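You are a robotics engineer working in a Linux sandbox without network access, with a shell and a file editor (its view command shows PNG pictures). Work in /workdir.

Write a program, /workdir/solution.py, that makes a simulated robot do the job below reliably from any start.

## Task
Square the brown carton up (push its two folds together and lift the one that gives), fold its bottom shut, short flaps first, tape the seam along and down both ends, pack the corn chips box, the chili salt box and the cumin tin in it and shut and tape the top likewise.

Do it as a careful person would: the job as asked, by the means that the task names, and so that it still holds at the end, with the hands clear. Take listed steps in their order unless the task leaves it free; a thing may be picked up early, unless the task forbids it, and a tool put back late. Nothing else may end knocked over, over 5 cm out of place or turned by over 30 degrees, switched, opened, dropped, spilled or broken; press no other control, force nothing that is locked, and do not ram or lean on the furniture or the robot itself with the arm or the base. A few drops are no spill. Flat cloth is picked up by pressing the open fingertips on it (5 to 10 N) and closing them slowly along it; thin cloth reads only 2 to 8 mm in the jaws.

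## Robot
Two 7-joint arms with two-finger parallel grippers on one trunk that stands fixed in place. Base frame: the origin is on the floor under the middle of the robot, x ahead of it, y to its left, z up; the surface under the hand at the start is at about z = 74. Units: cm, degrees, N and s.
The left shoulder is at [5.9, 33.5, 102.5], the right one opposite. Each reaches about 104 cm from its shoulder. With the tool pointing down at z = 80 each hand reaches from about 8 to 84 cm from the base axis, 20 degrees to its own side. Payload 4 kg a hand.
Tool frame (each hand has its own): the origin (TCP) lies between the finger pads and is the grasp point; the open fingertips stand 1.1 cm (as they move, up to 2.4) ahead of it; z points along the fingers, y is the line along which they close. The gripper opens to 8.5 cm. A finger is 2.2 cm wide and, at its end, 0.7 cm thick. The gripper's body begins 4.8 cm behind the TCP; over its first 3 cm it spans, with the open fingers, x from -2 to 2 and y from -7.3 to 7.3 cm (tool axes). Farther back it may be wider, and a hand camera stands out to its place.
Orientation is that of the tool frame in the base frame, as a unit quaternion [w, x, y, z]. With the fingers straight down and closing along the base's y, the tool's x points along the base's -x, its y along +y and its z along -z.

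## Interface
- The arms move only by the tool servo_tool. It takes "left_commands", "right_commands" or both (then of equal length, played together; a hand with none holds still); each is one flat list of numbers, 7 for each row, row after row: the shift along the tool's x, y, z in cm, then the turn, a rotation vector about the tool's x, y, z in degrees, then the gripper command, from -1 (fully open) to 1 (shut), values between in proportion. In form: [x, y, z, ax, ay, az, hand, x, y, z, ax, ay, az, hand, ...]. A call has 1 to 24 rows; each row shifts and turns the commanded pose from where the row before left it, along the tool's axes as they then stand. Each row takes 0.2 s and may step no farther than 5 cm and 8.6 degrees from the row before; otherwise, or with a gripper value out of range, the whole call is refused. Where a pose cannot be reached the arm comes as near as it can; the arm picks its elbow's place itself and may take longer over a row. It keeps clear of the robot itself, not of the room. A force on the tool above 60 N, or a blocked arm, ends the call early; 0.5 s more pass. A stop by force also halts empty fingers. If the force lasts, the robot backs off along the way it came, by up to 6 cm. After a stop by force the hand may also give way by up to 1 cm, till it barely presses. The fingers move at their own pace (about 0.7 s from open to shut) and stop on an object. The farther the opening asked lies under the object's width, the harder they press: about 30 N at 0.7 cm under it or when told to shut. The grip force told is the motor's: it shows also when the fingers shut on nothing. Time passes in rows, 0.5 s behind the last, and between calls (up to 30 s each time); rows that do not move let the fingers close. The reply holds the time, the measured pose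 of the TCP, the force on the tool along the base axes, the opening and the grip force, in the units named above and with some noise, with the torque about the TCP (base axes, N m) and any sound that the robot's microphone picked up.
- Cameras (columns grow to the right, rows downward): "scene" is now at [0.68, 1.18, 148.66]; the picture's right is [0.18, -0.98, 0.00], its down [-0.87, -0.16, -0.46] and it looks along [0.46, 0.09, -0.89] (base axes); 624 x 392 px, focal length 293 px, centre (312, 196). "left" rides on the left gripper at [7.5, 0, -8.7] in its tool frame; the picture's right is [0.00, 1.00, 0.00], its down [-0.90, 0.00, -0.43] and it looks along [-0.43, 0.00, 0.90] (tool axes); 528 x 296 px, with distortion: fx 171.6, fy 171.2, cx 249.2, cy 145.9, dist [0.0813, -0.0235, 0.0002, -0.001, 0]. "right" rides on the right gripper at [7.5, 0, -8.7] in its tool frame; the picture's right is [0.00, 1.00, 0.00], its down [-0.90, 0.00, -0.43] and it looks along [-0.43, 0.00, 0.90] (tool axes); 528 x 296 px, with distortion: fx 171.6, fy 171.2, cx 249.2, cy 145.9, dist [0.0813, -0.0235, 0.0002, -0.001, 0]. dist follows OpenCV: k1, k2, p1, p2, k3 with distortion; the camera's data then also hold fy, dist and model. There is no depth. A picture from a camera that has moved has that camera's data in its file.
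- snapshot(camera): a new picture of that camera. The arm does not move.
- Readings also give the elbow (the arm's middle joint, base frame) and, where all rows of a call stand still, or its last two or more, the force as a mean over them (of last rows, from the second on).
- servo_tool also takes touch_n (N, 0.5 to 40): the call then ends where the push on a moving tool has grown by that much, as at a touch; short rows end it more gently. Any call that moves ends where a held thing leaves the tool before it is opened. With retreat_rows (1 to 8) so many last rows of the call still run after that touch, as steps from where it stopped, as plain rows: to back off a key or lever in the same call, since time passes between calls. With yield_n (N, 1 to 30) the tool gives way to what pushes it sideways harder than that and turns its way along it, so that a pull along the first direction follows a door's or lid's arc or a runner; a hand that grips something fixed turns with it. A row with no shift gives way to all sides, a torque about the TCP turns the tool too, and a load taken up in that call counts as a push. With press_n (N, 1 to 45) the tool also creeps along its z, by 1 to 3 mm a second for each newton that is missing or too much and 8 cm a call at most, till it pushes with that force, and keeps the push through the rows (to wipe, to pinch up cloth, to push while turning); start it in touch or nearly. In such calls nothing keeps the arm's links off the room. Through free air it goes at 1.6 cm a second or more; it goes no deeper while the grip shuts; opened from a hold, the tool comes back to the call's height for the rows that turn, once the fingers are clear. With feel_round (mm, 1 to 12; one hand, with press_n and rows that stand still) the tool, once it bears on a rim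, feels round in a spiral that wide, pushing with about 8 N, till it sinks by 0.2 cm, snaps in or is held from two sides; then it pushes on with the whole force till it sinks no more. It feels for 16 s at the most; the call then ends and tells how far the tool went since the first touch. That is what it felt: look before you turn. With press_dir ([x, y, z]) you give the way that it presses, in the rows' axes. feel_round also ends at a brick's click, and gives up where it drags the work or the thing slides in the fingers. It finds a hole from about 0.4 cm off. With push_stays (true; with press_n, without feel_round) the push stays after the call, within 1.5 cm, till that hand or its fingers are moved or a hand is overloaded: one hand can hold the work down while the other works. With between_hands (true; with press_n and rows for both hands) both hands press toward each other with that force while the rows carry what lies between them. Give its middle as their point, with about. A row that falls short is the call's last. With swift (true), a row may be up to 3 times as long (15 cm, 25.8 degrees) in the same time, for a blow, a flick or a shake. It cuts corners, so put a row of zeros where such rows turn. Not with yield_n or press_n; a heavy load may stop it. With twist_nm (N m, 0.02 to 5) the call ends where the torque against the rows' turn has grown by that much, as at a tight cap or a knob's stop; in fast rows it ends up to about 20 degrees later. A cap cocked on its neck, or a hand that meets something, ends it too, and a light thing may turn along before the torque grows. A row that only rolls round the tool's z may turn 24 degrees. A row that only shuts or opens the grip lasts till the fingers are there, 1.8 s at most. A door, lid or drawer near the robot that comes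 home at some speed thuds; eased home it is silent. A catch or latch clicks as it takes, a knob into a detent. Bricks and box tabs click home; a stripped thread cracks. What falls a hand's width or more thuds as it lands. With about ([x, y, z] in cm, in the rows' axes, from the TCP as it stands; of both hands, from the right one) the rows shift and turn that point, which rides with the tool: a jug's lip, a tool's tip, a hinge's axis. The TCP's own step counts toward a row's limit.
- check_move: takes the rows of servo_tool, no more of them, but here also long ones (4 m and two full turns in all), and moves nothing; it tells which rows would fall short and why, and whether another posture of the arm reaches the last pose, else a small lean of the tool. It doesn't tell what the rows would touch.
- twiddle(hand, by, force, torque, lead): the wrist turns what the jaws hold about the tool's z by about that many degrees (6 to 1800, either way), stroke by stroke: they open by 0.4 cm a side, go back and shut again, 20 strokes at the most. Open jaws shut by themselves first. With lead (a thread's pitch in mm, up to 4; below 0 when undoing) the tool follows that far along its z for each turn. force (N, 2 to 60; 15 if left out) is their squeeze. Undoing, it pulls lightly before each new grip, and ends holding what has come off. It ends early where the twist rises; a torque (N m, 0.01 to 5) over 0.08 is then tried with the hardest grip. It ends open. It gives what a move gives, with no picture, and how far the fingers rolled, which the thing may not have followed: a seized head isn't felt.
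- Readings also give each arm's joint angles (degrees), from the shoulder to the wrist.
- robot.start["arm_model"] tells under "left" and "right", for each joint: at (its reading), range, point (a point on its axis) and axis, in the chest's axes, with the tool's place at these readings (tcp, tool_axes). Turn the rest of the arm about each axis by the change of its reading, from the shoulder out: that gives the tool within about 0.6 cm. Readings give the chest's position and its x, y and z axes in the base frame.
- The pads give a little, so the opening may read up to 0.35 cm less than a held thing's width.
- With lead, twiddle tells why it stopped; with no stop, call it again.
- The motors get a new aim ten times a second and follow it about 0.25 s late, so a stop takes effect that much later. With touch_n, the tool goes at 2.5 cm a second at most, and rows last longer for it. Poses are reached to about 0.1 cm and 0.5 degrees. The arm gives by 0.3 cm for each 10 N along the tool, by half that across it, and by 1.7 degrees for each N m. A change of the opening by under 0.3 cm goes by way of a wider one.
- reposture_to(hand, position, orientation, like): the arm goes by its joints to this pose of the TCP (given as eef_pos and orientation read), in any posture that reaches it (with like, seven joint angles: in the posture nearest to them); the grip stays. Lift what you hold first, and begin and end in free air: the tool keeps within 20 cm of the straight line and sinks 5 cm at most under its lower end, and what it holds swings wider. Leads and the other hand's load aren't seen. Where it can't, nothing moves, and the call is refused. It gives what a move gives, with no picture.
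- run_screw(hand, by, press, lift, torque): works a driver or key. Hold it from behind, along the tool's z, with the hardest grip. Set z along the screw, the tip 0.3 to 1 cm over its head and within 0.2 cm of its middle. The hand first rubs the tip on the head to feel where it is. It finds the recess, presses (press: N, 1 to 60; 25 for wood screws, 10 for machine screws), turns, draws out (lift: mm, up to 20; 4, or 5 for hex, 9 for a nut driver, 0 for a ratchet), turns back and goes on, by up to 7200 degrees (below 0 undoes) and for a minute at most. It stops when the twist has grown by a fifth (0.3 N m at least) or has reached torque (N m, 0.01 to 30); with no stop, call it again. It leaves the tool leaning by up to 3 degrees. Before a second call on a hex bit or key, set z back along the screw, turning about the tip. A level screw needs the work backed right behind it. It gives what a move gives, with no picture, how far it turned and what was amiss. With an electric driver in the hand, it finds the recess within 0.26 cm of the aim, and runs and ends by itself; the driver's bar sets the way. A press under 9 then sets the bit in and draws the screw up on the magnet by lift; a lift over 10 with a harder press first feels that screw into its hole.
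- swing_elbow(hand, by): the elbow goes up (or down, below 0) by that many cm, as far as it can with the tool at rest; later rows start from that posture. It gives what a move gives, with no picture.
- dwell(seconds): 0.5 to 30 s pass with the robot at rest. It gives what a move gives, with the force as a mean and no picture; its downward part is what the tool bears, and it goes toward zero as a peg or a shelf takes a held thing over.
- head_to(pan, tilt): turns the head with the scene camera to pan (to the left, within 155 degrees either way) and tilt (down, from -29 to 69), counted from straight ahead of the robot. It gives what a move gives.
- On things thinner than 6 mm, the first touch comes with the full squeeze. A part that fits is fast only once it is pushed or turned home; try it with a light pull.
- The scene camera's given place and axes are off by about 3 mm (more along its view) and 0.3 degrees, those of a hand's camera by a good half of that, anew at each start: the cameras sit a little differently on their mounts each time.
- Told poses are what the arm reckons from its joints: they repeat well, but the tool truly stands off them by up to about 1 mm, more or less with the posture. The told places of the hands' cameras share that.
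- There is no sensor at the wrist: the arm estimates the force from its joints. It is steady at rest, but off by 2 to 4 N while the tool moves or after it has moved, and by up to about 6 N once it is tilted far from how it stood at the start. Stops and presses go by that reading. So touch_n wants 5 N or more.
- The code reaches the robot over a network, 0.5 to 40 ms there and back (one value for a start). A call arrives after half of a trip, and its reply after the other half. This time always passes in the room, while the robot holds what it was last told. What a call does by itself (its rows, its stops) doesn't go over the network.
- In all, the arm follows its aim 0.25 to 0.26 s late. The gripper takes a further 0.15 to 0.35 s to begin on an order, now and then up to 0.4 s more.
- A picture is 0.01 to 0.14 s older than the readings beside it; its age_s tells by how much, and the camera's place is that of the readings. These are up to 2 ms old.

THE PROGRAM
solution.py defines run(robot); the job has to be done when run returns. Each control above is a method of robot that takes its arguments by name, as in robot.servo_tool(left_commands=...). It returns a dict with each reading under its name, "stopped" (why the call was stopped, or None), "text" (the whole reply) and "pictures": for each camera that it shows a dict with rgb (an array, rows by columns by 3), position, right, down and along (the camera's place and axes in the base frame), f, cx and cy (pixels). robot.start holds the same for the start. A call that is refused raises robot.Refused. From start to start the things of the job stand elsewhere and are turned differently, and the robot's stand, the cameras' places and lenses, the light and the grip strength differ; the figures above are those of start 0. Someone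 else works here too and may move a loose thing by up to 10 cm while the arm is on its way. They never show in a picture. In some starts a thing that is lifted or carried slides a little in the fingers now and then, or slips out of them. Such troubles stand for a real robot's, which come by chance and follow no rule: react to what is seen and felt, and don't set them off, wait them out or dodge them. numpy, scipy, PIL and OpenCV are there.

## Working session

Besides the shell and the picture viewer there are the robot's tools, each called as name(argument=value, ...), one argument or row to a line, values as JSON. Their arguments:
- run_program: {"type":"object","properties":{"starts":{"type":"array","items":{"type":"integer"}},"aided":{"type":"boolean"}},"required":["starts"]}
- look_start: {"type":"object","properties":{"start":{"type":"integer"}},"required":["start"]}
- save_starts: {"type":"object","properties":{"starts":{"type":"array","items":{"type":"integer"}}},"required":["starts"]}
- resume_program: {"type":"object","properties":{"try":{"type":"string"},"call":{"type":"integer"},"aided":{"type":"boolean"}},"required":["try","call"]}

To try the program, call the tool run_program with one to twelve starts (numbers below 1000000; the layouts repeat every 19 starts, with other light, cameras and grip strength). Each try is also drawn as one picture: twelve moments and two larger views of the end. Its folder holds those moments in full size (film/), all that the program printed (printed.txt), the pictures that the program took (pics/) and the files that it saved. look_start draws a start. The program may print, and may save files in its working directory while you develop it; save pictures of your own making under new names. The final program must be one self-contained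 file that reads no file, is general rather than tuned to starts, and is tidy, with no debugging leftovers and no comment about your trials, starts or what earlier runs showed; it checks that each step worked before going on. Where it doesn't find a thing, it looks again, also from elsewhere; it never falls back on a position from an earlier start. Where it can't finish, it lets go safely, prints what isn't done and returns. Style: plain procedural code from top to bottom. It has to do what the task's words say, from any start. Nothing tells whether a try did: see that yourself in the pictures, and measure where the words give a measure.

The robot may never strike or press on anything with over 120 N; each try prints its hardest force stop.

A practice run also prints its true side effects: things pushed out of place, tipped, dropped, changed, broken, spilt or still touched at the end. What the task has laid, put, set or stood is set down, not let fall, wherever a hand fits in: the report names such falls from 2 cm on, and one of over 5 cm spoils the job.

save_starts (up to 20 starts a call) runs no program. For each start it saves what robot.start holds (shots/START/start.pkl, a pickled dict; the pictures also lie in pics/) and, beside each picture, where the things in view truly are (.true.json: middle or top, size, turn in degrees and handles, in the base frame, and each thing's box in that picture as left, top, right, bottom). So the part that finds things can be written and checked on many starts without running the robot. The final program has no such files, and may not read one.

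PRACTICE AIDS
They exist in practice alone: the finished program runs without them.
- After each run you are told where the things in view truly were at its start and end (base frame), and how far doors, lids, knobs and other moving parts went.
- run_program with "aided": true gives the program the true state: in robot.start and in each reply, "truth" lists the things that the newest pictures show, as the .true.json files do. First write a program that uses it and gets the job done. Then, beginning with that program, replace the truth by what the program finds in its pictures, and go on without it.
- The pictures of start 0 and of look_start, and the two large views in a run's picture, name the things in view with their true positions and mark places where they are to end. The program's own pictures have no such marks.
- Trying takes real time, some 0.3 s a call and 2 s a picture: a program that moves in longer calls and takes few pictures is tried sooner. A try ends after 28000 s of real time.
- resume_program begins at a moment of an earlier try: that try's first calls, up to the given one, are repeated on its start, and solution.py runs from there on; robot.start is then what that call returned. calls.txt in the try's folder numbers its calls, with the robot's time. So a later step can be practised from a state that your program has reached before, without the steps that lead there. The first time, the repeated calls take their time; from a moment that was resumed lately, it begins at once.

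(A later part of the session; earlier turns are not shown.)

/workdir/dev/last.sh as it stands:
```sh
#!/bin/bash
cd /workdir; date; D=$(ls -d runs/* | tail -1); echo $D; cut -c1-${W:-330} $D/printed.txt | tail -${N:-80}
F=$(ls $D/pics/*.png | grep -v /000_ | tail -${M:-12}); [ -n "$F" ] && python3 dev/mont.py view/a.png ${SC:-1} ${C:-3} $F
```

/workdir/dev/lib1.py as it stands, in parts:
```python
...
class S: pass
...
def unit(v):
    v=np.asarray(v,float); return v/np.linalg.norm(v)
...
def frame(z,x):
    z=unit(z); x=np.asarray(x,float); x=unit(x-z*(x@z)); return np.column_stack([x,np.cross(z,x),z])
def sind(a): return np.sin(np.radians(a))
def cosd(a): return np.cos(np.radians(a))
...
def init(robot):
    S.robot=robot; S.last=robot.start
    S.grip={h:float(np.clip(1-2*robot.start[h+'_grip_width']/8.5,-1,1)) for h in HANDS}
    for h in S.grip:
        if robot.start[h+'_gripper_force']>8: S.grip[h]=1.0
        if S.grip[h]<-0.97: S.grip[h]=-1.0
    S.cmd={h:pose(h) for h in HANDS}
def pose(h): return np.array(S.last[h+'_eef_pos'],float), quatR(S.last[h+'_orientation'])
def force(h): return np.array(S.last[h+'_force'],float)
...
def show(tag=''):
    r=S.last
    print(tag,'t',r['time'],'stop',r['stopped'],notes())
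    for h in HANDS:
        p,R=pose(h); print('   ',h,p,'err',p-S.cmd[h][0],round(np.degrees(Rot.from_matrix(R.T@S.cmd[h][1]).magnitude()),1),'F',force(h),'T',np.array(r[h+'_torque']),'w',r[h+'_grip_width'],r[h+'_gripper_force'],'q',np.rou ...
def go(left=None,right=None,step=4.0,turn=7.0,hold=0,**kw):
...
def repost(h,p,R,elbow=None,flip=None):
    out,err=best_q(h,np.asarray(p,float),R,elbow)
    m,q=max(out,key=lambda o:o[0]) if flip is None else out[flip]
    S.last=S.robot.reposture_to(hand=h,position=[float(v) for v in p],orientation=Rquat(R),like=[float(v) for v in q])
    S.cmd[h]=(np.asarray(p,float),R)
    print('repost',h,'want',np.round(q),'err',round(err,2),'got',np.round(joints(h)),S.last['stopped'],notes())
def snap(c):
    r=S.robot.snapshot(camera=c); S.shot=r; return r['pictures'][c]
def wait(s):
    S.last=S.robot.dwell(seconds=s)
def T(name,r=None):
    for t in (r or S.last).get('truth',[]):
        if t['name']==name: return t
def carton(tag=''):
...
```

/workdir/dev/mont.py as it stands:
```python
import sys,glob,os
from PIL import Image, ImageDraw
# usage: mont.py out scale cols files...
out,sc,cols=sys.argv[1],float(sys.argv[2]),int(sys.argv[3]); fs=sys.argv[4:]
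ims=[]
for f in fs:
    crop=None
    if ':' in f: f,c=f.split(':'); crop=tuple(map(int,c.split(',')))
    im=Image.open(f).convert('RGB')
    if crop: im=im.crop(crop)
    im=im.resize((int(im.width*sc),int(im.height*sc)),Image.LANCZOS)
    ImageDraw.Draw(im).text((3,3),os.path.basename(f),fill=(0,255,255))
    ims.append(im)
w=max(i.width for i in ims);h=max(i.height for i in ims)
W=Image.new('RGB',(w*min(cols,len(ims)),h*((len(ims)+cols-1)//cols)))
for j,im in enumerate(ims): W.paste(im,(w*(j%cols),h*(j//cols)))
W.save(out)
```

View /workdir/view/a.png

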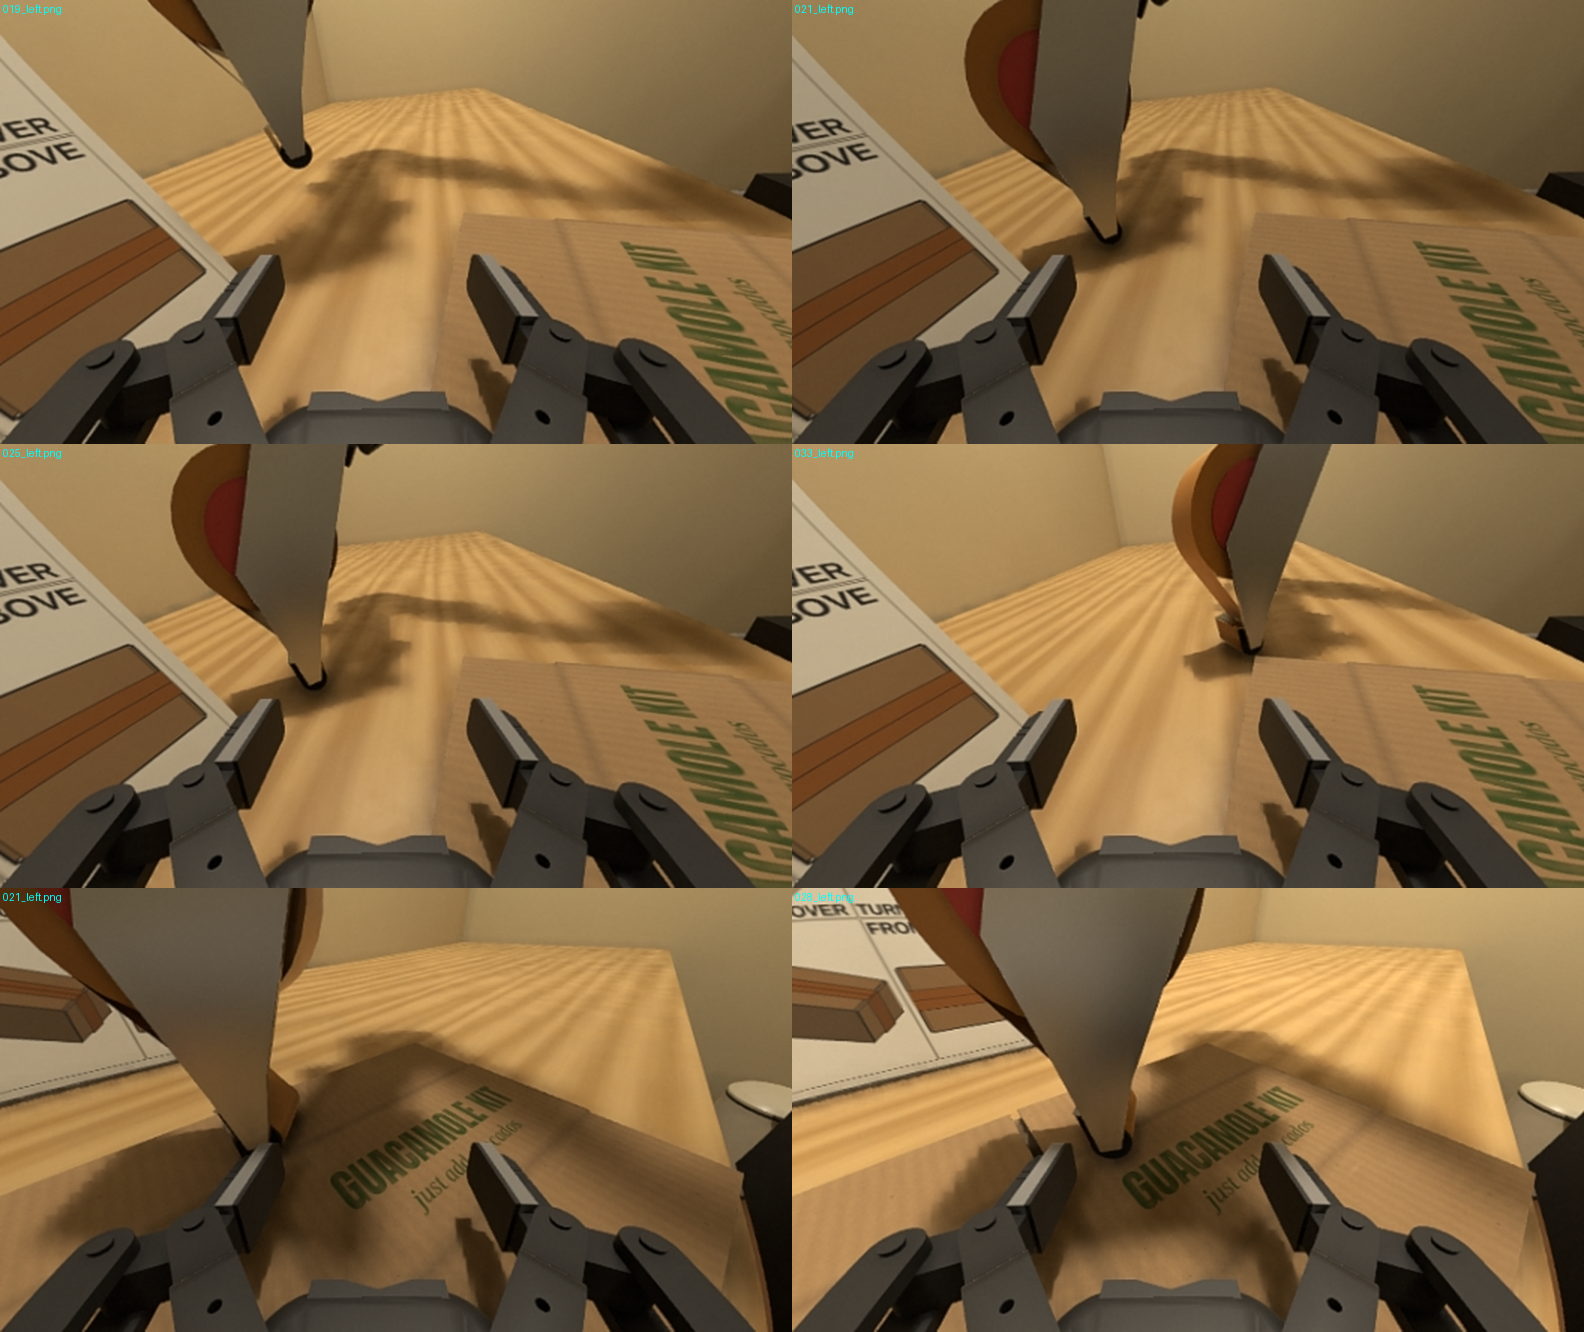

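```bash
cd /workdir; cat dev/vis.py; ls runs/00[2-5]*/pics; python3 dev/mont.py view/a.png 1.5 2 runs/009_start0/pics/004_right.png runs/009_start0/pics/013_right.png runs/009_start0/pics/000_right.png runs/009_start0/pics/014_scene.png
```

```text
import numpy as np, json, cv2
from PIL import Image
def load(f):
    c=json.load(open(f.replace('.png','.json'))); c={k:(np.array(v) if isinstance(v,list) else v) for k,v in c.items()}
    c['rgb']=np.array(Image.open(f).convert('RGB')); return c
def project(c,P):
    d=np.asarray(P,float)-c['position']; z=d@c['along']; x=d@c['right']/z; y=d@c['down']/z
    if 'dist' in c:
        k1,k2,p1,p2,k3=c['dist']; r=x*x+y*y; s=1+k1*r+k2*r*r+k3*r**3
        x,y=x*s+2*p1*x*y+p2*(r+2*x*x), y*s+p1*(r+2*y*y)+2*p2*x*y
        x=np.where(r>4.0,99,x)
    x=np.where(z>0,x,99)
    return np.stack([c['cx']+c['f']*x,c['cy']+c.get('fy',c['f'])*y],-1)
def ray(c,uv):
    K=np.array([[c['f'],0,c['cx']],[0,c.get('fy',c['f']),c['cy']],[0,0,1.]])
    x,y=cv2.undistortPointsIter(np.array([[uv]],float),K,c.get('dist',np.zeros(5)),None,None,(3,50,1e-9))[0,0]
    d=c['along']+x*c['right']+y*c['down']; return d/np.linalg.norm(d)
def ortho(c,o,a,b,ra,rb,s=20,grid=0):
    """plane through o spanned by a (columns) and b (up)"""
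    A=np.arange(ra[0],ra[1],1/s); B=np.arange(rb[1],rb[0],-1/s)
    P=np.asarray(o)+A[None,:,None]*np.asarray(a)+B[:,None,None]*np.asarray(b)
    uv=project(c,P).astype(np.float32)
    im=cv2.remap(c['rgb'],uv[...,0],uv[...,1],cv2.INTER_CUBIC)
    if grid:
        ov=im.copy()
        for x in range(int(np.ceil(ra[0])),int(ra[1])+1):
            if x%grid==0:
                cv2.line(ov,(int((x-ra[0])*s),0),(int((x-ra[0])*s),im.shape[0]),(0,255,255),1); cv2.putText(im,str(x),(int((x-ra[0])*s)+2,12),0,.4,(0,255,255))
        for y in range(int(np.ceil(rb[0])),int(rb[1])+1):
            if y%grid==0:
                cv2.line(ov,(0,int((rb[1]-y)*s)),(im.shape[1],int((rb[1]-y)*s)),(0,255,255),1); cv2.putText(im,str(y),(2,int((rb[1]-y)*s)-2),0,.4,(0,255,255))
        im=cv2.addWeighted(im,.8,ov,.2,0)
    return im
def save(f,ims,cols=1,gamma=1):
    h=max(i.shape[0] for i in ims); w=max(i.shape[1] for i in ims)
    W=np.zeros((h*((len(ims)+cols-1)//cols),w*min(cols,len(ims)),3),np.uint8)
    for j,i in enumerate(ims):
        if i.ndim==2: i=np.dstack([i]*3)
        W[h*(j//cols):h*(j//cols)+i.shape[0],w*(j%cols):w*(j%cols)+i.shape[1]]=i
    if gamma!=1: W=(255*(W/255.)**gamma).astype(np.uint8)
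    Image.fromarray(W).save(f)
runs/002_start0/pics:
000_left.json
000_left.png
000_right.json
000_right.png
000_scene.json
000_scene.png
002_left.json
002_left.png
004_right.json
004_right.png
007_right.json
007_right.png
009_right.json
009_right.png
012_right.json
012_right.png

runs/003_start0/pics:
000_left.json
000_left.png
000_right.json
000_right.png
000_scene.json
000_scene.png
005_scene.json
005_scene.png
006_left.json
006_left.png
007_right.json
007_right.png
015_scene.json
015_scene.png
020_scene.json
020_scene.png
023_scene.json
023_scene.png
030_scene.json
030_scene.png

runs/004_start0/pics:
000_left.json
000_left.png
000_right.json
000_right.png
000_scene.json
000_scene.png
013_scene.json
013_scene.png
018_scene.json
018_scene.png
021_scene.json
021_scene.png
028_scene.json
028_scene.png

runs/005_start0/pics:
000_left.json
000_left.png
000_right.json
000_right.png
000_scene.json
000_scene.png
017_scene.json
017_scene.png
023_scene.json
023_scene.png
026_scene.json
026_scene.png
033_scene.json
033_scene.png
```

View /workdir/view/a.png

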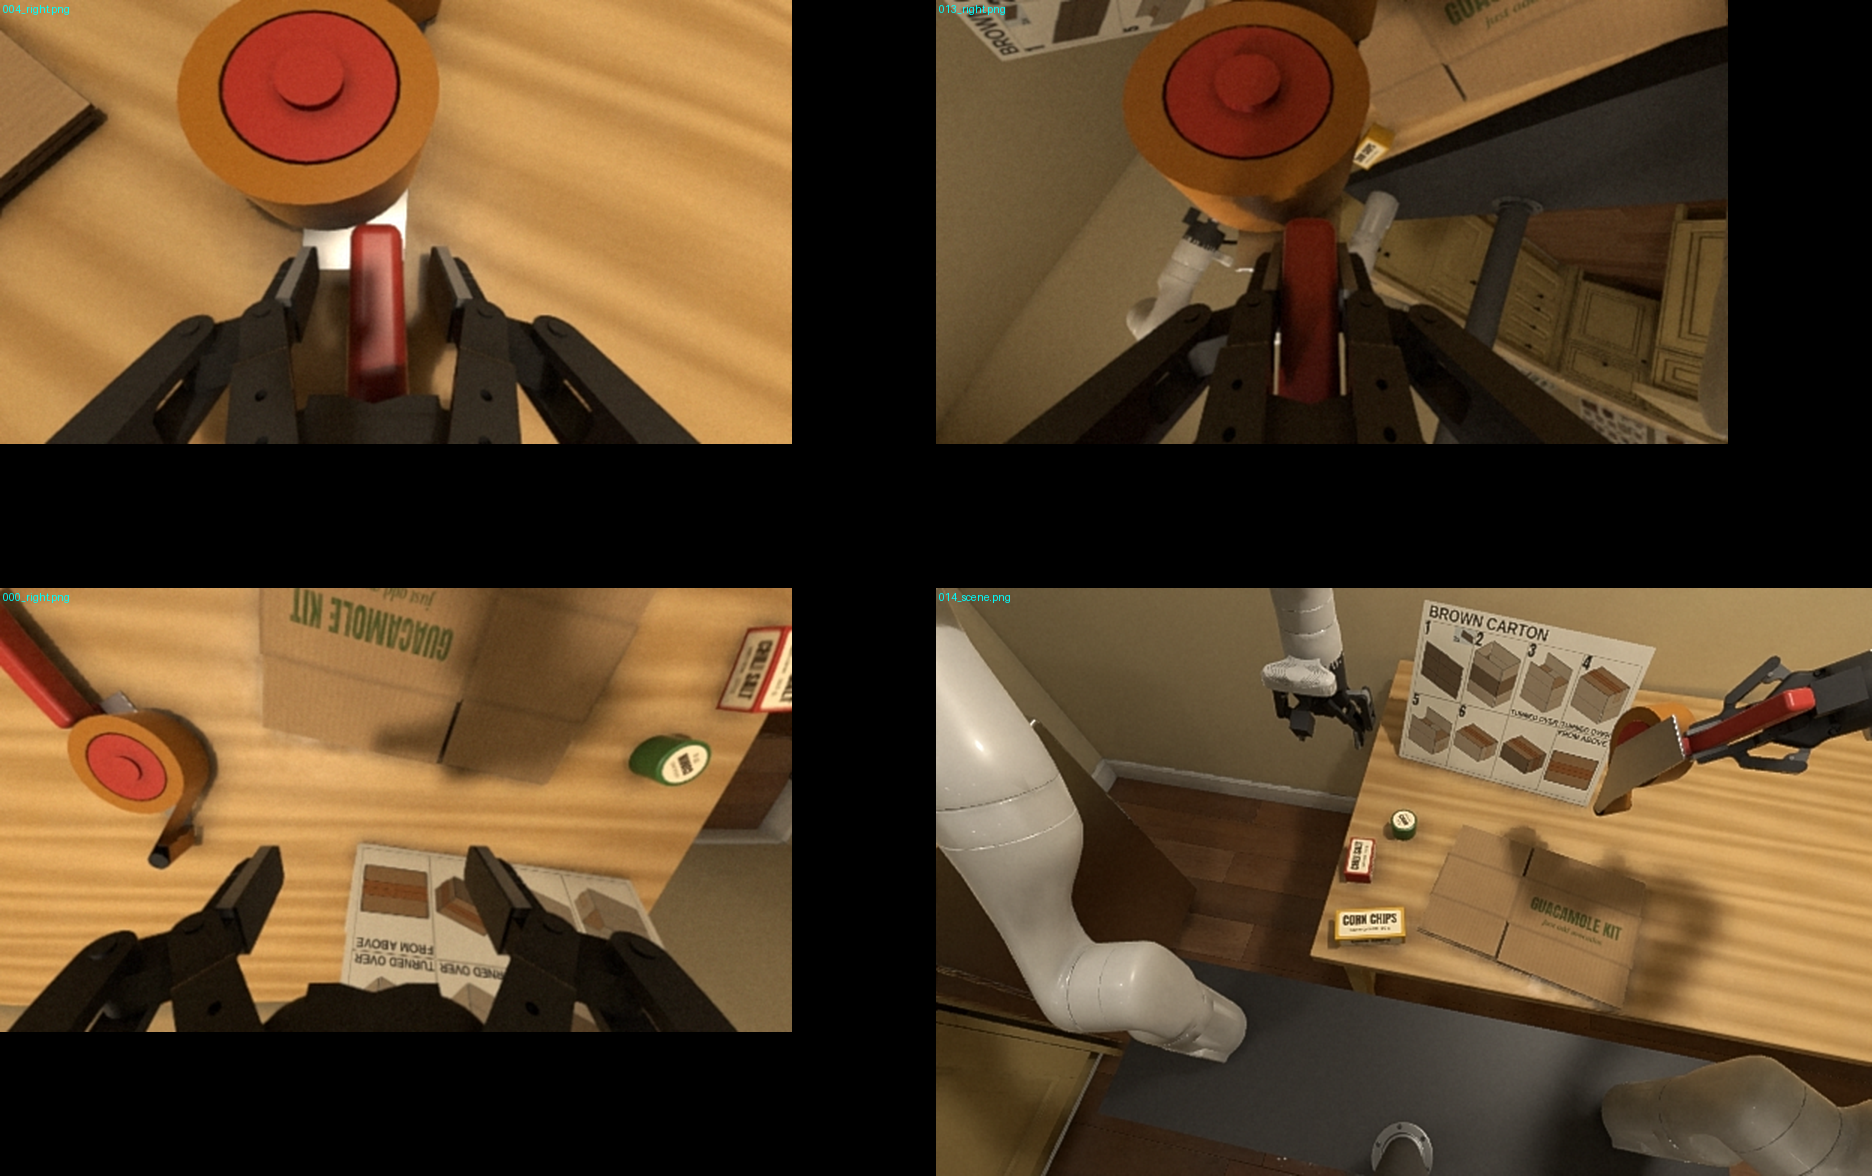

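```bash
cd /workdir; python3 dev/mont.py view/a.png 1.7 2 runs/002_start0/pics/004_right.png runs/002_start0/pics/007_right.png runs/002_start0/pics/009_right.png runs/002_start0/pics/012_right.png
```

```text
(no output)
```

View /workdir/view/a.png

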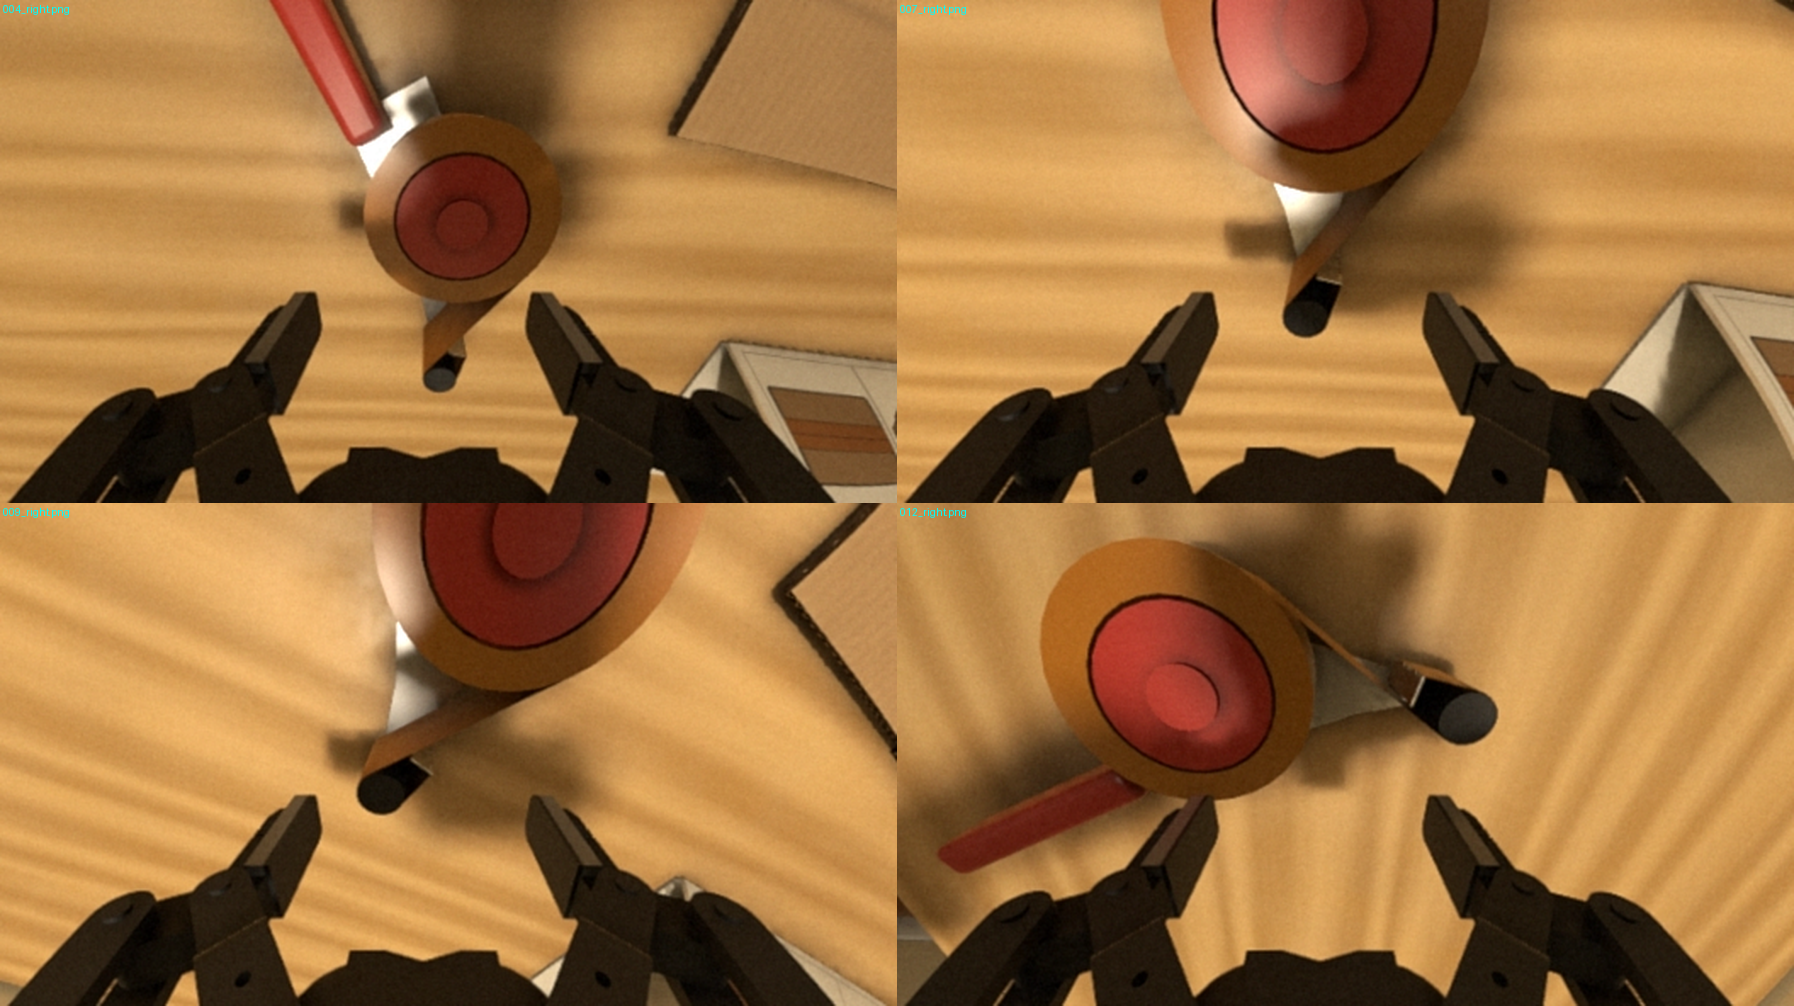

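```bash
cd /workdir; tail -22 runs/021_start0/printed.txt | cut -c1-250; head -8 runs/022_start0/printed.txt | cut -c1-300; tail -5 runs/021_start0/calls.txt | cut -c1-200
cat > dev/e12.py <<'E'
def run(robot):
    init(robot); snap('scene'); S.last=S.shot; carton('start')
    a=np.radians(-102.5); u=np.array([np.cos(a),np.sin(a),0]); v=np.cross(Z,u)
    pl,Rl=pose('left'); pr,Rr=pose('right')
    go(left=[(pl-3*u,Rl)],right=[(pr+3*u,Rr)],step=1); carton('out')
    go(left=[(pl-3*u+20*Z,Rl)],right=[(pr+3*u+20*Z,Rr)],step=2); carton('up'); show(); snap('scene')
    for h,s in(('left',-1),('right',1)):
        R=frame(-Z*cosd(12)-s*u*sind(12),s*u)
        repost(h,np.array([41.9,-20.9,112])+s*u*17,R); carton(h)
    show(); snap('scene')
    for t in S.last['truth']: print({k:v for k,v in t.items() if k not in('box',)})
E
cat dev/lib1.py dev/e12.py > solution.py
```

```text
 t 94.9 stop None ['stops so far: 2, the hardest at 72 N']
    left [44.87 -7.78 87.6 ] err [ 0.27  0.56 -0.03] 0.4 F [-1.  12.  -1.9] T [-0.79 -0.08  0.63] w 6.11 1.4 q [  9  77 -22  57 -46  94  53] el [ 47.  27. 112.]
    right [ 39.14 -34.1   87.67] err [-0.09 -0.51  0.04] 0.7 F [-0.1 -7.2 -3. ] T [0.31 0.51 0.31] w 6.04 1.7 q [ -36   66   -4   86  147 -103  -97] el [ 37. -56. 120.]
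down t96.7 c [34.5, -19.1, 86.6] yaw -103.0 tilt 90 | bF0 bK0 bL0 bR-0 tF1 tK0 tL0 tR-0 wK91 wL89 wR89 | FL [-0.7 12.5  0.1] FR [ 1.  -8.5  1.9]
  !! stopped in row 4 (right hand): the held thing left the tool; the commanded pose is now the measured one ['stops so far: 2, the hardest at 72 N', 'stopped in row 4 (right hand): the held thing left the tool; the commanded pose is now the measured
off t97.9 c [34.4, -19.1, 86.6] yaw -102.0 tilt 90 | bF0 bK0 bL0 bR-0 tF1 tK0 tL0 tR-0 wK91 wL89 wR89 | FL [-3.1  2.4 -1.5] FR [ 0.9  1.1 -0.8]
brown carton [34.4, -19.1, 86.6] None None
corn chips box [27.6, 12.2, 76.0] None None
brown carton inside None None None
chili salt box [40.7, 17.2, 75.8] None None
cumin tin [50.2, 10.6, 75.9] None None
brown carton left wall [44.2, -10.0, 86.6] [51.5, -11.9, 86.6] [0.0, 0.0, 1.0]
brown carton right wall [39.5, -31.9, 86.6] [32.3, -29.9, 86.6] [0.0, 0.0, 1.0]
brown carton right bottom flap [39.5, -31.8, 95.1] [39.5, -31.8, 91.3] [-0.97, 0.23, 0.0]
brown carton left bottom flap [44.2, -10.0, 95.1] [44.2, -10.0, 91.3] [0.97, -0.23, 0.0]
brown carton left top flap [44.2, -10.0, 78.2] [44.2, -10.0, 82.0] [-0.97, 0.23, 0.0]
brown carton right top flap [39.5, -31.8, 78.2] [39.5, -31.8, 82.0] [0.97, -0.23, 0.0]
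brown carton back wall [49.4, -22.7, 86.6] [46.8, -33.4, 86.6] [0.0, 0.0, 1.0]
brown carton front bottom flap [34.4, -19.1, 95.5] [34.4, -19.1, 91.7] [0.21, 0.98, 0.0]
brown carton front top flap [34.4, -19.1, 77.8] [34.4, -19.1, 81.6] [-0.21, -0.98, 0.0]
brown carton back bottom flap [49.4, -22.7, 95.5] [49.4, -22.7, 91.7] [-0.21, -0.98, 0.0]
brown carton back top flap [49.4, -22.7, 77.8] [49.4, -22.7, 81.6] [0.21, 0.98, 0.0]
repost left want [   9.   40.  -57.   69.   24.   78. -137.] err 0.0 got [  10.   39.  -55.   69.   22.   78. -136.] None []
repost right want [ -78.   44. -106.  104.   33.   82. -135.] err 0.0 got [ -79.   40. -103.  103.   30.   80. -130.] None []
by t125.0 c [36.3, -19.4, 86.6] yaw -91.0 tilt 90 | bF0 bK0 bL0 bR1 tF0 tK0 tL0 tR-0 wK93 wL87 wR87 | FL [ 0.5 -0.6 -0.8] FR [ 1.6  0.4 -1.3]
15 t126.3 c [36.6, -18.6, 86.7] yaw -91.0 tilt 90 | bF-0 bK-0 bL6 bR7 tF0 tK0 tL0 tR-0 wK113 wL67 wR67 | FL [ 0.   3.4 -1.7] FR [ 1.4 -1.5 -1.9]
30 t127.3 c [36.7, -18.5, 86.6] yaw -91.0 tilt 90 | bF-6 bK-6 bL18 bR19 tF0 tK0 tL0 tR-0 wK115 wL65 wR65 | FL [-0.6  8.1  2.5] FR [ 2.7 -9.   4.3]
45 t128.2 c [36.7, -18.5, 86.6] yaw -91.0 tilt 90 | bF-12 bK-13 bL31 bR32 tF0 tK0 tL0 tR-0 wK115 wL65 wR65 | FL [-1.6 11.   7. ] FR [ 2.2 -9.7  9. ]
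60 t129.2 c [36.7, -18.5, 86.6] yaw -91.0 tilt 90 | bF-21 bK-23 bL45 bR47 tF-0 tK0 tL0 tR-0 wK114 wL66 wR66 | FL [-1.8 11.3 11.5] FR [ 4.  -9.6 14.4]
held t141.7 c [36.7, -18.5, 86.6] yaw -91.0 tilt 90 | bF-22 bK-24 bL47 bR50 tF0 tK0 tL0 tR-0 wK114 wL66 wR66 | FL [-0.6  7.7 10.2] FR [ 3.5 -7.1 12.2]
52 94.9 s servo_tool
53 95.0 s snapshot
54 96.7 s servo_tool
55 97.9 s servo_tool
56 97.9 s snapshot
```

resume_program(
  try="021_start0",
  call=56,
  aided=true,
)

```text
start 0: the program crashed; ended at 97 s after 1 calls; force stops 0; side effects: none; picture: runs/023_start0/film.png
truly, at the start (base frame, cm): brown carton middle [39.3, -9.0, 74.2], turned -102.0 degrees; corn chips box middle [27.6, 12.2, 76.0], turned -76.0 degrees; brown carton inside top [35.0, -8.1, 81.8], turned -102.0 degrees; chili salt box middle [40.7, 17.2, 75.8], turned 5.0 degrees; cumin tin middle [50.2, 10.6, 75.9], turned -141.0 degrees; brown carton back top flap middle [44.9, -25.5, 75.1], turned to 0.0 degrees (shut 90.0, open 0.0); brown carton back wall middle [36.2, -23.7, 75.1], turned to 178.0 degrees (shut 90.0, open 0.0); brown carton front top flap middle [48.0, -10.9, 74.2], turned to 0.0 degrees (shut 90.0, open 0.0); brown carton left top flap middle [48.4, -7.4, 74.8], turned to 0.0 degrees (shut 90.0, open 0.0); brown carton left wall middle [40.1, -5.6, 74.8], turned to 2.0 degrees (shut 90.0, open 0.0); brown carton back bottom flap middle [27.5, -21.8, 75.1], turned to 0.0 degrees (shut 90.0, open 0.0); brown carton front bottom flap middle [30.7, -7.2, 74.2], turned to 0.0 degrees (shut 90.0, open 0.0); red tape gun middle [47.4, -52.3, 76.9], turned 25.0 degrees; carton leaflet middle [75.8, -6.7, 87.3], turned -99.0 degrees; brown carton left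 bottom flap middle [31.8, -3.8, 74.8], turned to 0.0 degrees (shut 90.0, open 0.0)
truly, at the end (base frame, cm): brown carton middle [34.3, -19.2, 86.6], turned -102.0 degrees; corn chips box middle [27.6, 12.2, 76.0], turned -76.0 degrees; brown carton inside top [41.9, -20.7, 91.1], turned -102.0 degrees; chili salt box middle [40.7, 17.2, 75.8], turned 5.0 degrees; cumin tin middle [50.2, 10.6, 75.9], turned -141.0 degrees; brown carton left wall middle [44.1, -10.0, 86.6], turned to 88.2 degrees (shut 90.0, open 0.0); brown carton right wall middle [39.6, -31.9, 86.6], turned to 88.2 degrees (shut 90.0, open 0.0); brown carton left bottom flap middle [44.1, -10.0, 95.1], turned to 0.0 degrees (shut 90.0, open 0.0); brown carton right bottom flap middle [39.6, -31.9, 95.1], turned to -0.0 degrees (shut 90.0, open 0.0); brown carton right top flap middle [39.6, -31.9, 78.2], turned to -0.0 degrees (shut 90.0, open 0.0); brown carton left top flap middle [44.1, -10.0, 78.2], turned to 0.0 degrees (shut 90.0, open 0.0); brown carton back wall middle [49.3, -22.7, 86.6], turned to 91.8 degrees (shut 90.0, open 0.0); brown carton front bottom flap middle [34.4, -19.2, 95.5], turned to 0.2 degrees (shut 90.0, open 0.0); brown carton back bottom flap middle [49.3, -22.7, 95.5], turned to 0.0 degrees (shut 90.0, open 0.0); brown carton back top flap middle [49.3, -22.7, 77.8], turned to 0.2 degrees (shut 90.0, open 0.0); brown carton front top flap middle [34.4, -19.2, 77.8], turned to 0.2 degrees (shut 90.0, open 0.0)
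truly, parts that move: brown carton back top flap turns from 90 (shut) to 0 (open) degrees: 0 at the start, 0 to 0.2 on the way, 0.2 at the end; brown carton back wall turns from 90 (shut) to 0 (open) degrees: 178 at the start, 91.8 to 178 on the way, 91.8 at the end; brown carton front top flap turns from 90 (shut) to 0 (open) degrees: 0 at the start, 0 to 0.2 on the way, 0.2 at the end; brown carton left top flap turns from 90 (shut) to 0 (open) degrees: 0 at the start, 0 to 0 on the way, 0 at the end; brown carton left wall turns from 90 (shut) to 0 (open) degrees: 2 at the start, 2 to 88.2 on the way, 88.2 at the end; brown carton back bottom flap turns from 90 (shut) to 0 (open) degrees: 0 at the start, 0 to 0 on the way, 0 at the end; brown carton front bottom flap turns from 90 (shut) to 0 (open) degrees: 0 at the start, 0 to 0.2 on the way, 0.2 at the end; brown carton left bottom flap turns from 90 (shut) to 0 (open) degrees: 0 at the start, 0 to 0 on the way, 0 at the end
Traceback (most recent call last):
  File "solution.py", line 141, in run
    init(robot); snap('scene'); S.last=S.shot; carton('start')
                                               ~~~~~~^^^^^^^^^
  File "solution.py", line 130, in carton
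    print(tag,f"t{S.last['time']}",c,' '.join(sorted(s)),'| FL',force('left'),'FR',force('right'))
                  ~~~~~~^^^^^^^^
KeyError: 'time'
```

```bash
cd /workdir; dev/last.sh
```

```text
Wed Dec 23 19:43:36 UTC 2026
runs/023_start0
Traceback (most recent call last):
  File "solution.py", line 141, in run
    init(robot); snap('scene'); S.last=S.shot; carton('start')
                                               ~~~~~~^^^^^^^^^
  File "solution.py", line 130, in carton
    print(tag,f"t{S.last['time']}",c,' '.join(sorted(s)),'| FL',force('left'),'FR',force('right'))
                  ~~~~~~^^^^^^^^
KeyError: 'time'
```

View /workdir/view/a.png

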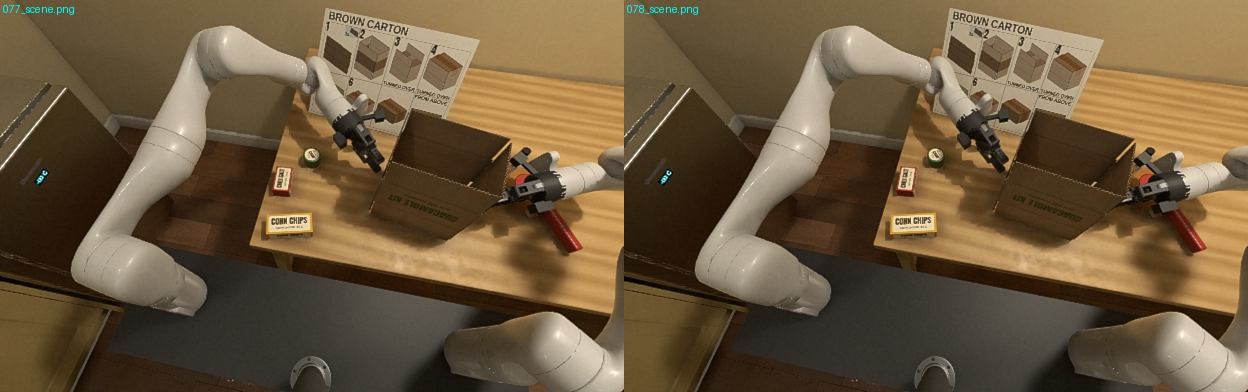

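```bash
cd /workdir; cat >> dev/lib1.py <<'E'
def box():
    """centre on the table, u, v from truth"""
    l,r=T('brown carton left wall'),T('brown carton right wall'); f,k=T('brown carton'),T('brown carton back wall')
    if l and r:
        l,r=np.array(l['centre']),np.array(r['centre']); c=(l+r)/2; u=unit((r-l)*[1,1,0])
    else:
        a=np.radians(f['yaw']); u=np.array([np.cos(a),np.sin(a),0]); c=np.array(T('brown carton inside')['centre']); c[2]=f['centre'][2]
    return c,u,np.cross(Z,u)
def tipz(w): return np.interp(w,[0,2,4,6,8.5],[2.4,2.35,2.15,1.8,1.1])
def gr(w): return 1-2*w/8.5
E
cat > dev/e12.py <<'E'
def run(robot):
    init(robot); snap('scene'); wait(.5); carton('start')
    a=np.radians(-102.5); u=np.array([np.cos(a),np.sin(a),0]); v=np.cross(Z,u)
    pl,Rl=pose('left'); pr,Rr=pose('right')
    go(left=[(pl-3*u,Rl)],right=[(pr+3*u,Rr)],step=1); carton('out')
    go(left=[(pl-3*u+20*Z,Rl)],right=[(pr+3*u+20*Z,Rr)],step=2); carton('up'); show(); snap('scene')
    for h,s in(('left',-1),('right',1)):
        R=frame(-Z*cosd(12)-s*u*sind(12),s*u)
        repost(h,np.array([41.9,-20.9,112])+s*u*17,R); carton(h)
    snap('scene'); wait(.5)
    c,u,v=box(); print(c,u); c[2]=91.3
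    w=5
    def push(s,ang,off=0,r=6,tl=12):
        R=frame(-Z*cosd(tl)-s*u*sind(tl),s*u)
        n=s*u*cosd(ang)+Z*sind(ang); d=Z*cosd(ang)-s*u*sind(ang)
        p=c+s*u*11.2+d*r+n*(.2+off)
        tips=[R@np.array([x,0,tipz(w)]) for x in(-1.1,1.1)]
        mid=R@np.array([0,0,tipz(w)])
        return (p-mid+n*max((mid-t)@n for t in tips),R,gr(w))
    def both(ang,off=0): return {h:[push(s,ang,off)] for h,s in(('left',-1),('right',1))}
    go(**both(0,2),step=2,hold=3); carton('by'); snap('scene')
    for ang in(0,8,15,30,45,60,75,90,105,120,128):
        go(**both(ang),step=1); carton(f'{ang}')
        if S.last['stopped'] or force('left')[2]>10: break
    snap('scene'); wait(20); carton('held')
    for an in(120,105,90,75,60):
        go(**both(an),step=.7); carton(f'{an}')
    go(left=[(pose('left')[0]+12*Z-2*u,)],right=[(pose('right')[0]+12*Z+2*u,)]); carton('off'); snap('scene'); show()
E
cat dev/lib1.py dev/e12.py > solution.py
```

```text
(no output)
```

resume_program(
  try="021_start0",
  call=56,
  aided=true,
)

```text
start 0: the program crashed; ended at 111 s after 7 calls; force stops 0; side effects: none; picture: runs/024_start0/film.png
truly, at the start (base frame, cm): brown carton middle [39.3, -9.0, 74.2], turned -102.0 degrees; corn chips box middle [27.6, 12.2, 76.0], turned -76.0 degrees; brown carton inside top [35.0, -8.1, 81.8], turned -102.0 degrees; chili salt box middle [40.7, 17.2, 75.8], turned 5.0 degrees; cumin tin middle [50.2, 10.6, 75.9], turned -141.0 degrees; brown carton back top flap middle [44.9, -25.5, 75.1], turned to 0.0 degrees (shut 90.0, open 0.0); brown carton back wall middle [36.2, -23.7, 75.1], turned to 178.0 degrees (shut 90.0, open 0.0); brown carton front top flap middle [48.0, -10.9, 74.2], turned to 0.0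 degrees (shut 90.0, open 0.0); brown carton left top flap middle [48.4, -7.4, 74.8], turned to 0.0 degrees (shut 90.0, open 0.0); brown carton left wall middle [40.1, -5.6, 74.8], turned to 2.0 degrees (shut 90.0, open 0.0); brown carton back bottom flap middle [27.5, -21.8, 75.1], turned to 0.0 degrees (shut 90.0, open 0.0); brown carton front bottom flap middle [30.7, -7.2, 74.2], turned to 0.0 degrees (shut 90.0, open 0.0); red tape gun middle [47.4, -52.3, 76.9], turned 25.0 degrees; carton leaflet middle [75.8, -6.7, 87.3], turned -99.0 degrees; brown carton left bottom flap middle [31.8, -3.8, 74.8], turned to 0.0 degrees (shut 90.0, open 0.0)
truly, at the end (base frame, cm): brown carton middle [34.3, -19.2, 86.6], turned -102.0 degrees; corn chips box middle [27.6, 12.2, 76.0], turned -76.0 degrees; brown carton inside top [41.9, -20.7, 91.1], turned -102.0 degrees; chili salt box middle [40.7, 17.2, 75.8], turned 5.0 degrees; cumin tin middle [50.2, 10.6, 75.9], turned -141.0 degrees; brown carton right bottom flap middle [39.6, -31.9, 95.1], turned to -0.0 degrees (shut 90.0, open 0.0); brown carton left bottom flap middle [44.1, -10.0, 95.1], turned to 0.0 degrees (shut 90.0, open 0.0); brown carton right wall middle [39.6, -31.9, 86.6], turned to 88.2 degrees (shut 90.0, open 0.0); brown carton back bottom flap middle [49.3, -22.7, 95.5], turned to 0.0 degrees (shut 90.0, open 0.0); brown carton front bottom flap middle [34.4, -19.2, 95.5], turned to 0.2 degrees (shut 90.0, open 0.0); brown carton left wall middle [44.1, -10.0, 86.6], turned to 88.2 degrees (shut 90.0, open 0.0); brown carton back wall middle [49.3, -22.7, 86.6], turned to 91.8 degrees (shut 90.0, open 0.0); brown carton right top flap middle [39.6, -31.9, 78.2], turned to -0.0 degrees (shut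 90.0, open 0.0); brown carton back top flap middle [49.3, -22.7, 77.8], turned to 0.2 degrees (shut 90.0, open 0.0); brown carton left top flap middle [44.1, -10.0, 78.2], turned to 0.0 degrees (shut 90.0, open 0.0); brown carton front top flap middle [34.4, -19.2, 77.8], turned to 0.2 degrees (shut 90.0, open 0.0)
truly, parts that move: brown carton back top flap turns from 90 (shut) to 0 (open) degrees: 0 at the start, 0 to 0.2 on the way, 0.2 at the end; brown carton back wall turns from 90 (shut) to 0 (open) degrees: 178 at the start, 91.8 to 178 on the way, 91.8 at the end; brown carton front top flap turns from 90 (shut) to 0 (open) degrees: 0 at the start, 0 to 0.2 on the way, 0.2 at the end; brown carton left top flap turns from 90 (shut) to 0 (open) degrees: 0 at the start, 0 to 0 on the way, 0 at the end; brown carton left wall turns from 90 (shut) to 0 (open) degrees: 2 at the start, 2 to 88.2 on the way, 88.2 at the end; brown carton back bottom flap turns from 90 (shut) to 0 (open) degrees: 0 at the start, 0 to 0 on the way, 0 at the end; brown carton front bottom flap turns from 90 (shut) to 0 (open) degrees: 0 at the start, 0 to 0.2 on the way, 0.2 at the end; brown carton left bottom flap turns from 90 (shut) to 0 (open) degrees: 0 at the start, 0 to 0 on the way, 0 at the end
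start t98.1 c [34.3, -19.2, 86.6] yaw -102.0 tilt 90 | bF0 bK0 bL0 bR-0 tF0 tK0 tL0 tR-0 wK92 wL88 wR88 | FL [-1.4  3.6 -1.5] FR [ 2.2  2.3 -1.6]
out t99.3 c [34.3, -19.2, 86.6] yaw -102.0 tilt 90 | bF0 bK0 bL0 bR-0 tK0 tL0 tR-0 wK92 wL88 wR88 | FL [-2.3  3.  -1.4] FR [ 0.2  2.1 -0.8]
up t101.8 c [34.3, -19.2, 86.6] yaw -102.0 tilt 90 | bF0 bK0 bL0 bR-0 tF0 tK0 tL0 tR-0 wK92 wL88 wR88 | FL [-1.   1.1 -2.7] FR [ 0.4  2.3 -3.1]
 t 101.8 stop None []
    left [ 45.48  -4.21 106.72] err [ 0.    0.05 -0.06] 0.2 F [-1.   1.1 -2.7] T [-0.7   0.19  0.2 ] w 6.32 0.0 q [  4  60 -27  58 -50 103  39] el [ 42.  31. 124.]
    right [ 38.33 -37.68 106.74] err [-0.03  0.06  0.03] 0.3 F [ 0.4  2.3 -3.1] T [0.61 0.62 0.03] w 6.04 0.0 q [ -48   49  -20   82  147 -117 -117] el [ 26. -57. 130.]
repost left want [  13.   37.  -57.   55.   23.   92. -135.] err 0.0 got [  14.   37.  -54.   55.   21.   92. -134.] None []
left t111.3 c [34.3, -19.2, 86.6] yaw -102.0 tilt 90 | bF0 bK0 bL0 bR-0 tF0 tK0 tL0 tR-0 wK92 wL88 wR88 | FL [ 1.3 -0.7 -0.9] FR [ 2.   1.6 -3.4]
Traceback (most recent call last):
  File "solution.py", line 158, in run
    repost(h,np.array([41.9,-20.9,112])+s*u*17,R); carton(h)
    ~~~~~~^^^^^^^^^^^^^^^^^^^^^^^^^^^^^^^^^^^^^^^
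  File "solution.py", line 112, in repost
    S.last=S.robot.reposture_to(hand=h,position=[float(v) for v in p],orientation=Rquat(R),like=[float(v) for v in q])
           ~~~~~~~~~~~~~~~~~~~~^^^^^^^^^^^^^^^^^^^^^^^^^^^^^^^^^^^^^^^^^^^^^^^^^^^^^^^^^^^^^^^^^^^^^^^^^^^^^^^^^^^^^^^
Refused: it found no way there; nothing moved
```

```bash
cd /workdir; dev/last.sh
```

```text
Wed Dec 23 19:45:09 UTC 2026
runs/024_start0
start t98.1 c [34.3, -19.2, 86.6] yaw -102.0 tilt 90 | bF0 bK0 bL0 bR-0 tF0 tK0 tL0 tR-0 wK92 wL88 wR88 | FL [-1.4  3.6 -1.5] FR [ 2.2  2.3 -1.6]
out t99.3 c [34.3, -19.2, 86.6] yaw -102.0 tilt 90 | bF0 bK0 bL0 bR-0 tK0 tL0 tR-0 wK92 wL88 wR88 | FL [-2.3  3.  -1.4] FR [ 0.2  2.1 -0.8]
up t101.8 c [34.3, -19.2, 86.6] yaw -102.0 tilt 90 | bF0 bK0 bL0 bR-0 tF0 tK0 tL0 tR-0 wK92 wL88 wR88 | FL [-1.   1.1 -2.7] FR [ 0.4  2.3 -3.1]
 t 101.8 stop None []
    left [ 45.48  -4.21 106.72] err [ 0.    0.05 -0.06] 0.2 F [-1.   1.1 -2.7] T [-0.7   0.19  0.2 ] w 6.32 0.0 q [  4  60 -27  58 -50 103  39] el [ 42.  31. 124.]
    right [ 38.33 -37.68 106.74] err [-0.03  0.06  0.03] 0.3 F [ 0.4  2.3 -3.1] T [0.61 0.62 0.03] w 6.04 0.0 q [ -48   49  -20   82  147 -117 -117] el [ 26. -57. 130.]
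repost left want [  13.   37.  -57.   55.   23.   92. -135.] err 0.0 got [  14.   37.  -54.   55.   21.   92. -134.] None []
left t111.3 c [34.3, -19.2, 86.6] yaw -102.0 tilt 90 | bF0 bK0 bL0 bR-0 tF0 tK0 tL0 tR-0 wK92 wL88 wR88 | FL [ 1.3 -0.7 -0.9] FR [ 2.   1.6 -3.4]
Traceback (most recent call last):
  File "solution.py", line 158, in run
    repost(h,np.array([41.9,-20.9,112])+s*u*17,R); carton(h)
    ~~~~~~^^^^^^^^^^^^^^^^^^^^^^^^^^^^^^^^^^^^^^^
  File "solution.py", line 112, in repost
    S.last=S.robot.reposture_to(hand=h,position=[float(v) for v in p],orientation=Rquat(R),like=[float(v) for v in q])
           ~~~~~~~~~~~~~~~~~~~~^^^^^^^^^^^^^^^^^^^^^^^^^^^^^^^^^^^^^^^^^^^^^^^^^^^^^^^^^^^^^^^^^^^^^^^^^^^^^^^^^^^^^^^
Refused: it found no way there; nothing moved
```

View /workdir/view/a.png

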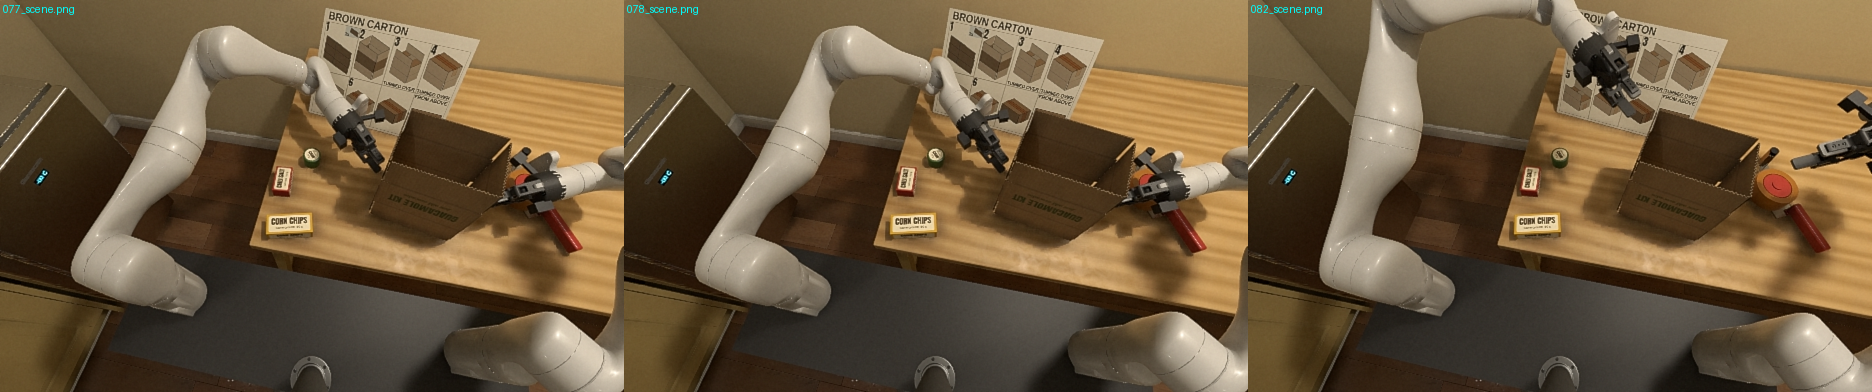

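```bash
cd /workdir; cat >> dev/lib1.py <<'E'
def repost2(h,p,R,elbow=None,flips=(None,0,1)):
    for f in flips:
        try:
            repost(h,p,R,elbow,f); return True
        except S.robot.Refused as e: print('refused',h,f,e)
    return False
E
python3 - <<'E'
s=open('/workdir/dev/e12.py').read()
a=s.index("    a=np.radians(-102.5)"); b=s.index("    snap('scene'); wait(.5)\n    c,u,v")
s=s[:a]+'''    a=np.radians(-102.5); u=np.array([np.cos(a),np.sin(a),0]); v=np.cross(Z,u)
    pr,Rr=pose('right')
    go(right=[(pr+10*u,Rr)],step=2)
    R=frame(-Z*cosd(12)-u*sind(12),u)
    repost2('right',np.array([41.9,-20.9,104])+u*25,R); carton('r')
'''+s[b:]
s=s.replace("    go(**both(0,2),step=2,hold=3)","    go(**{h:[(w[0][0]+8*Z,)+w[0][1:]] for h,w in both(0,3).items()})\n    go(**both(0,2),step=2,hold=3)")
open('/workdir/dev/e12.py','w').write(s)
E
cat dev/lib1.py dev/e12.py > solution.py; tail -3 runs/024_start0/calls.txt
```

```text
60 101.8 s servo_tool
61 101.8 s snapshot
62 111.3 s reposture_to
```

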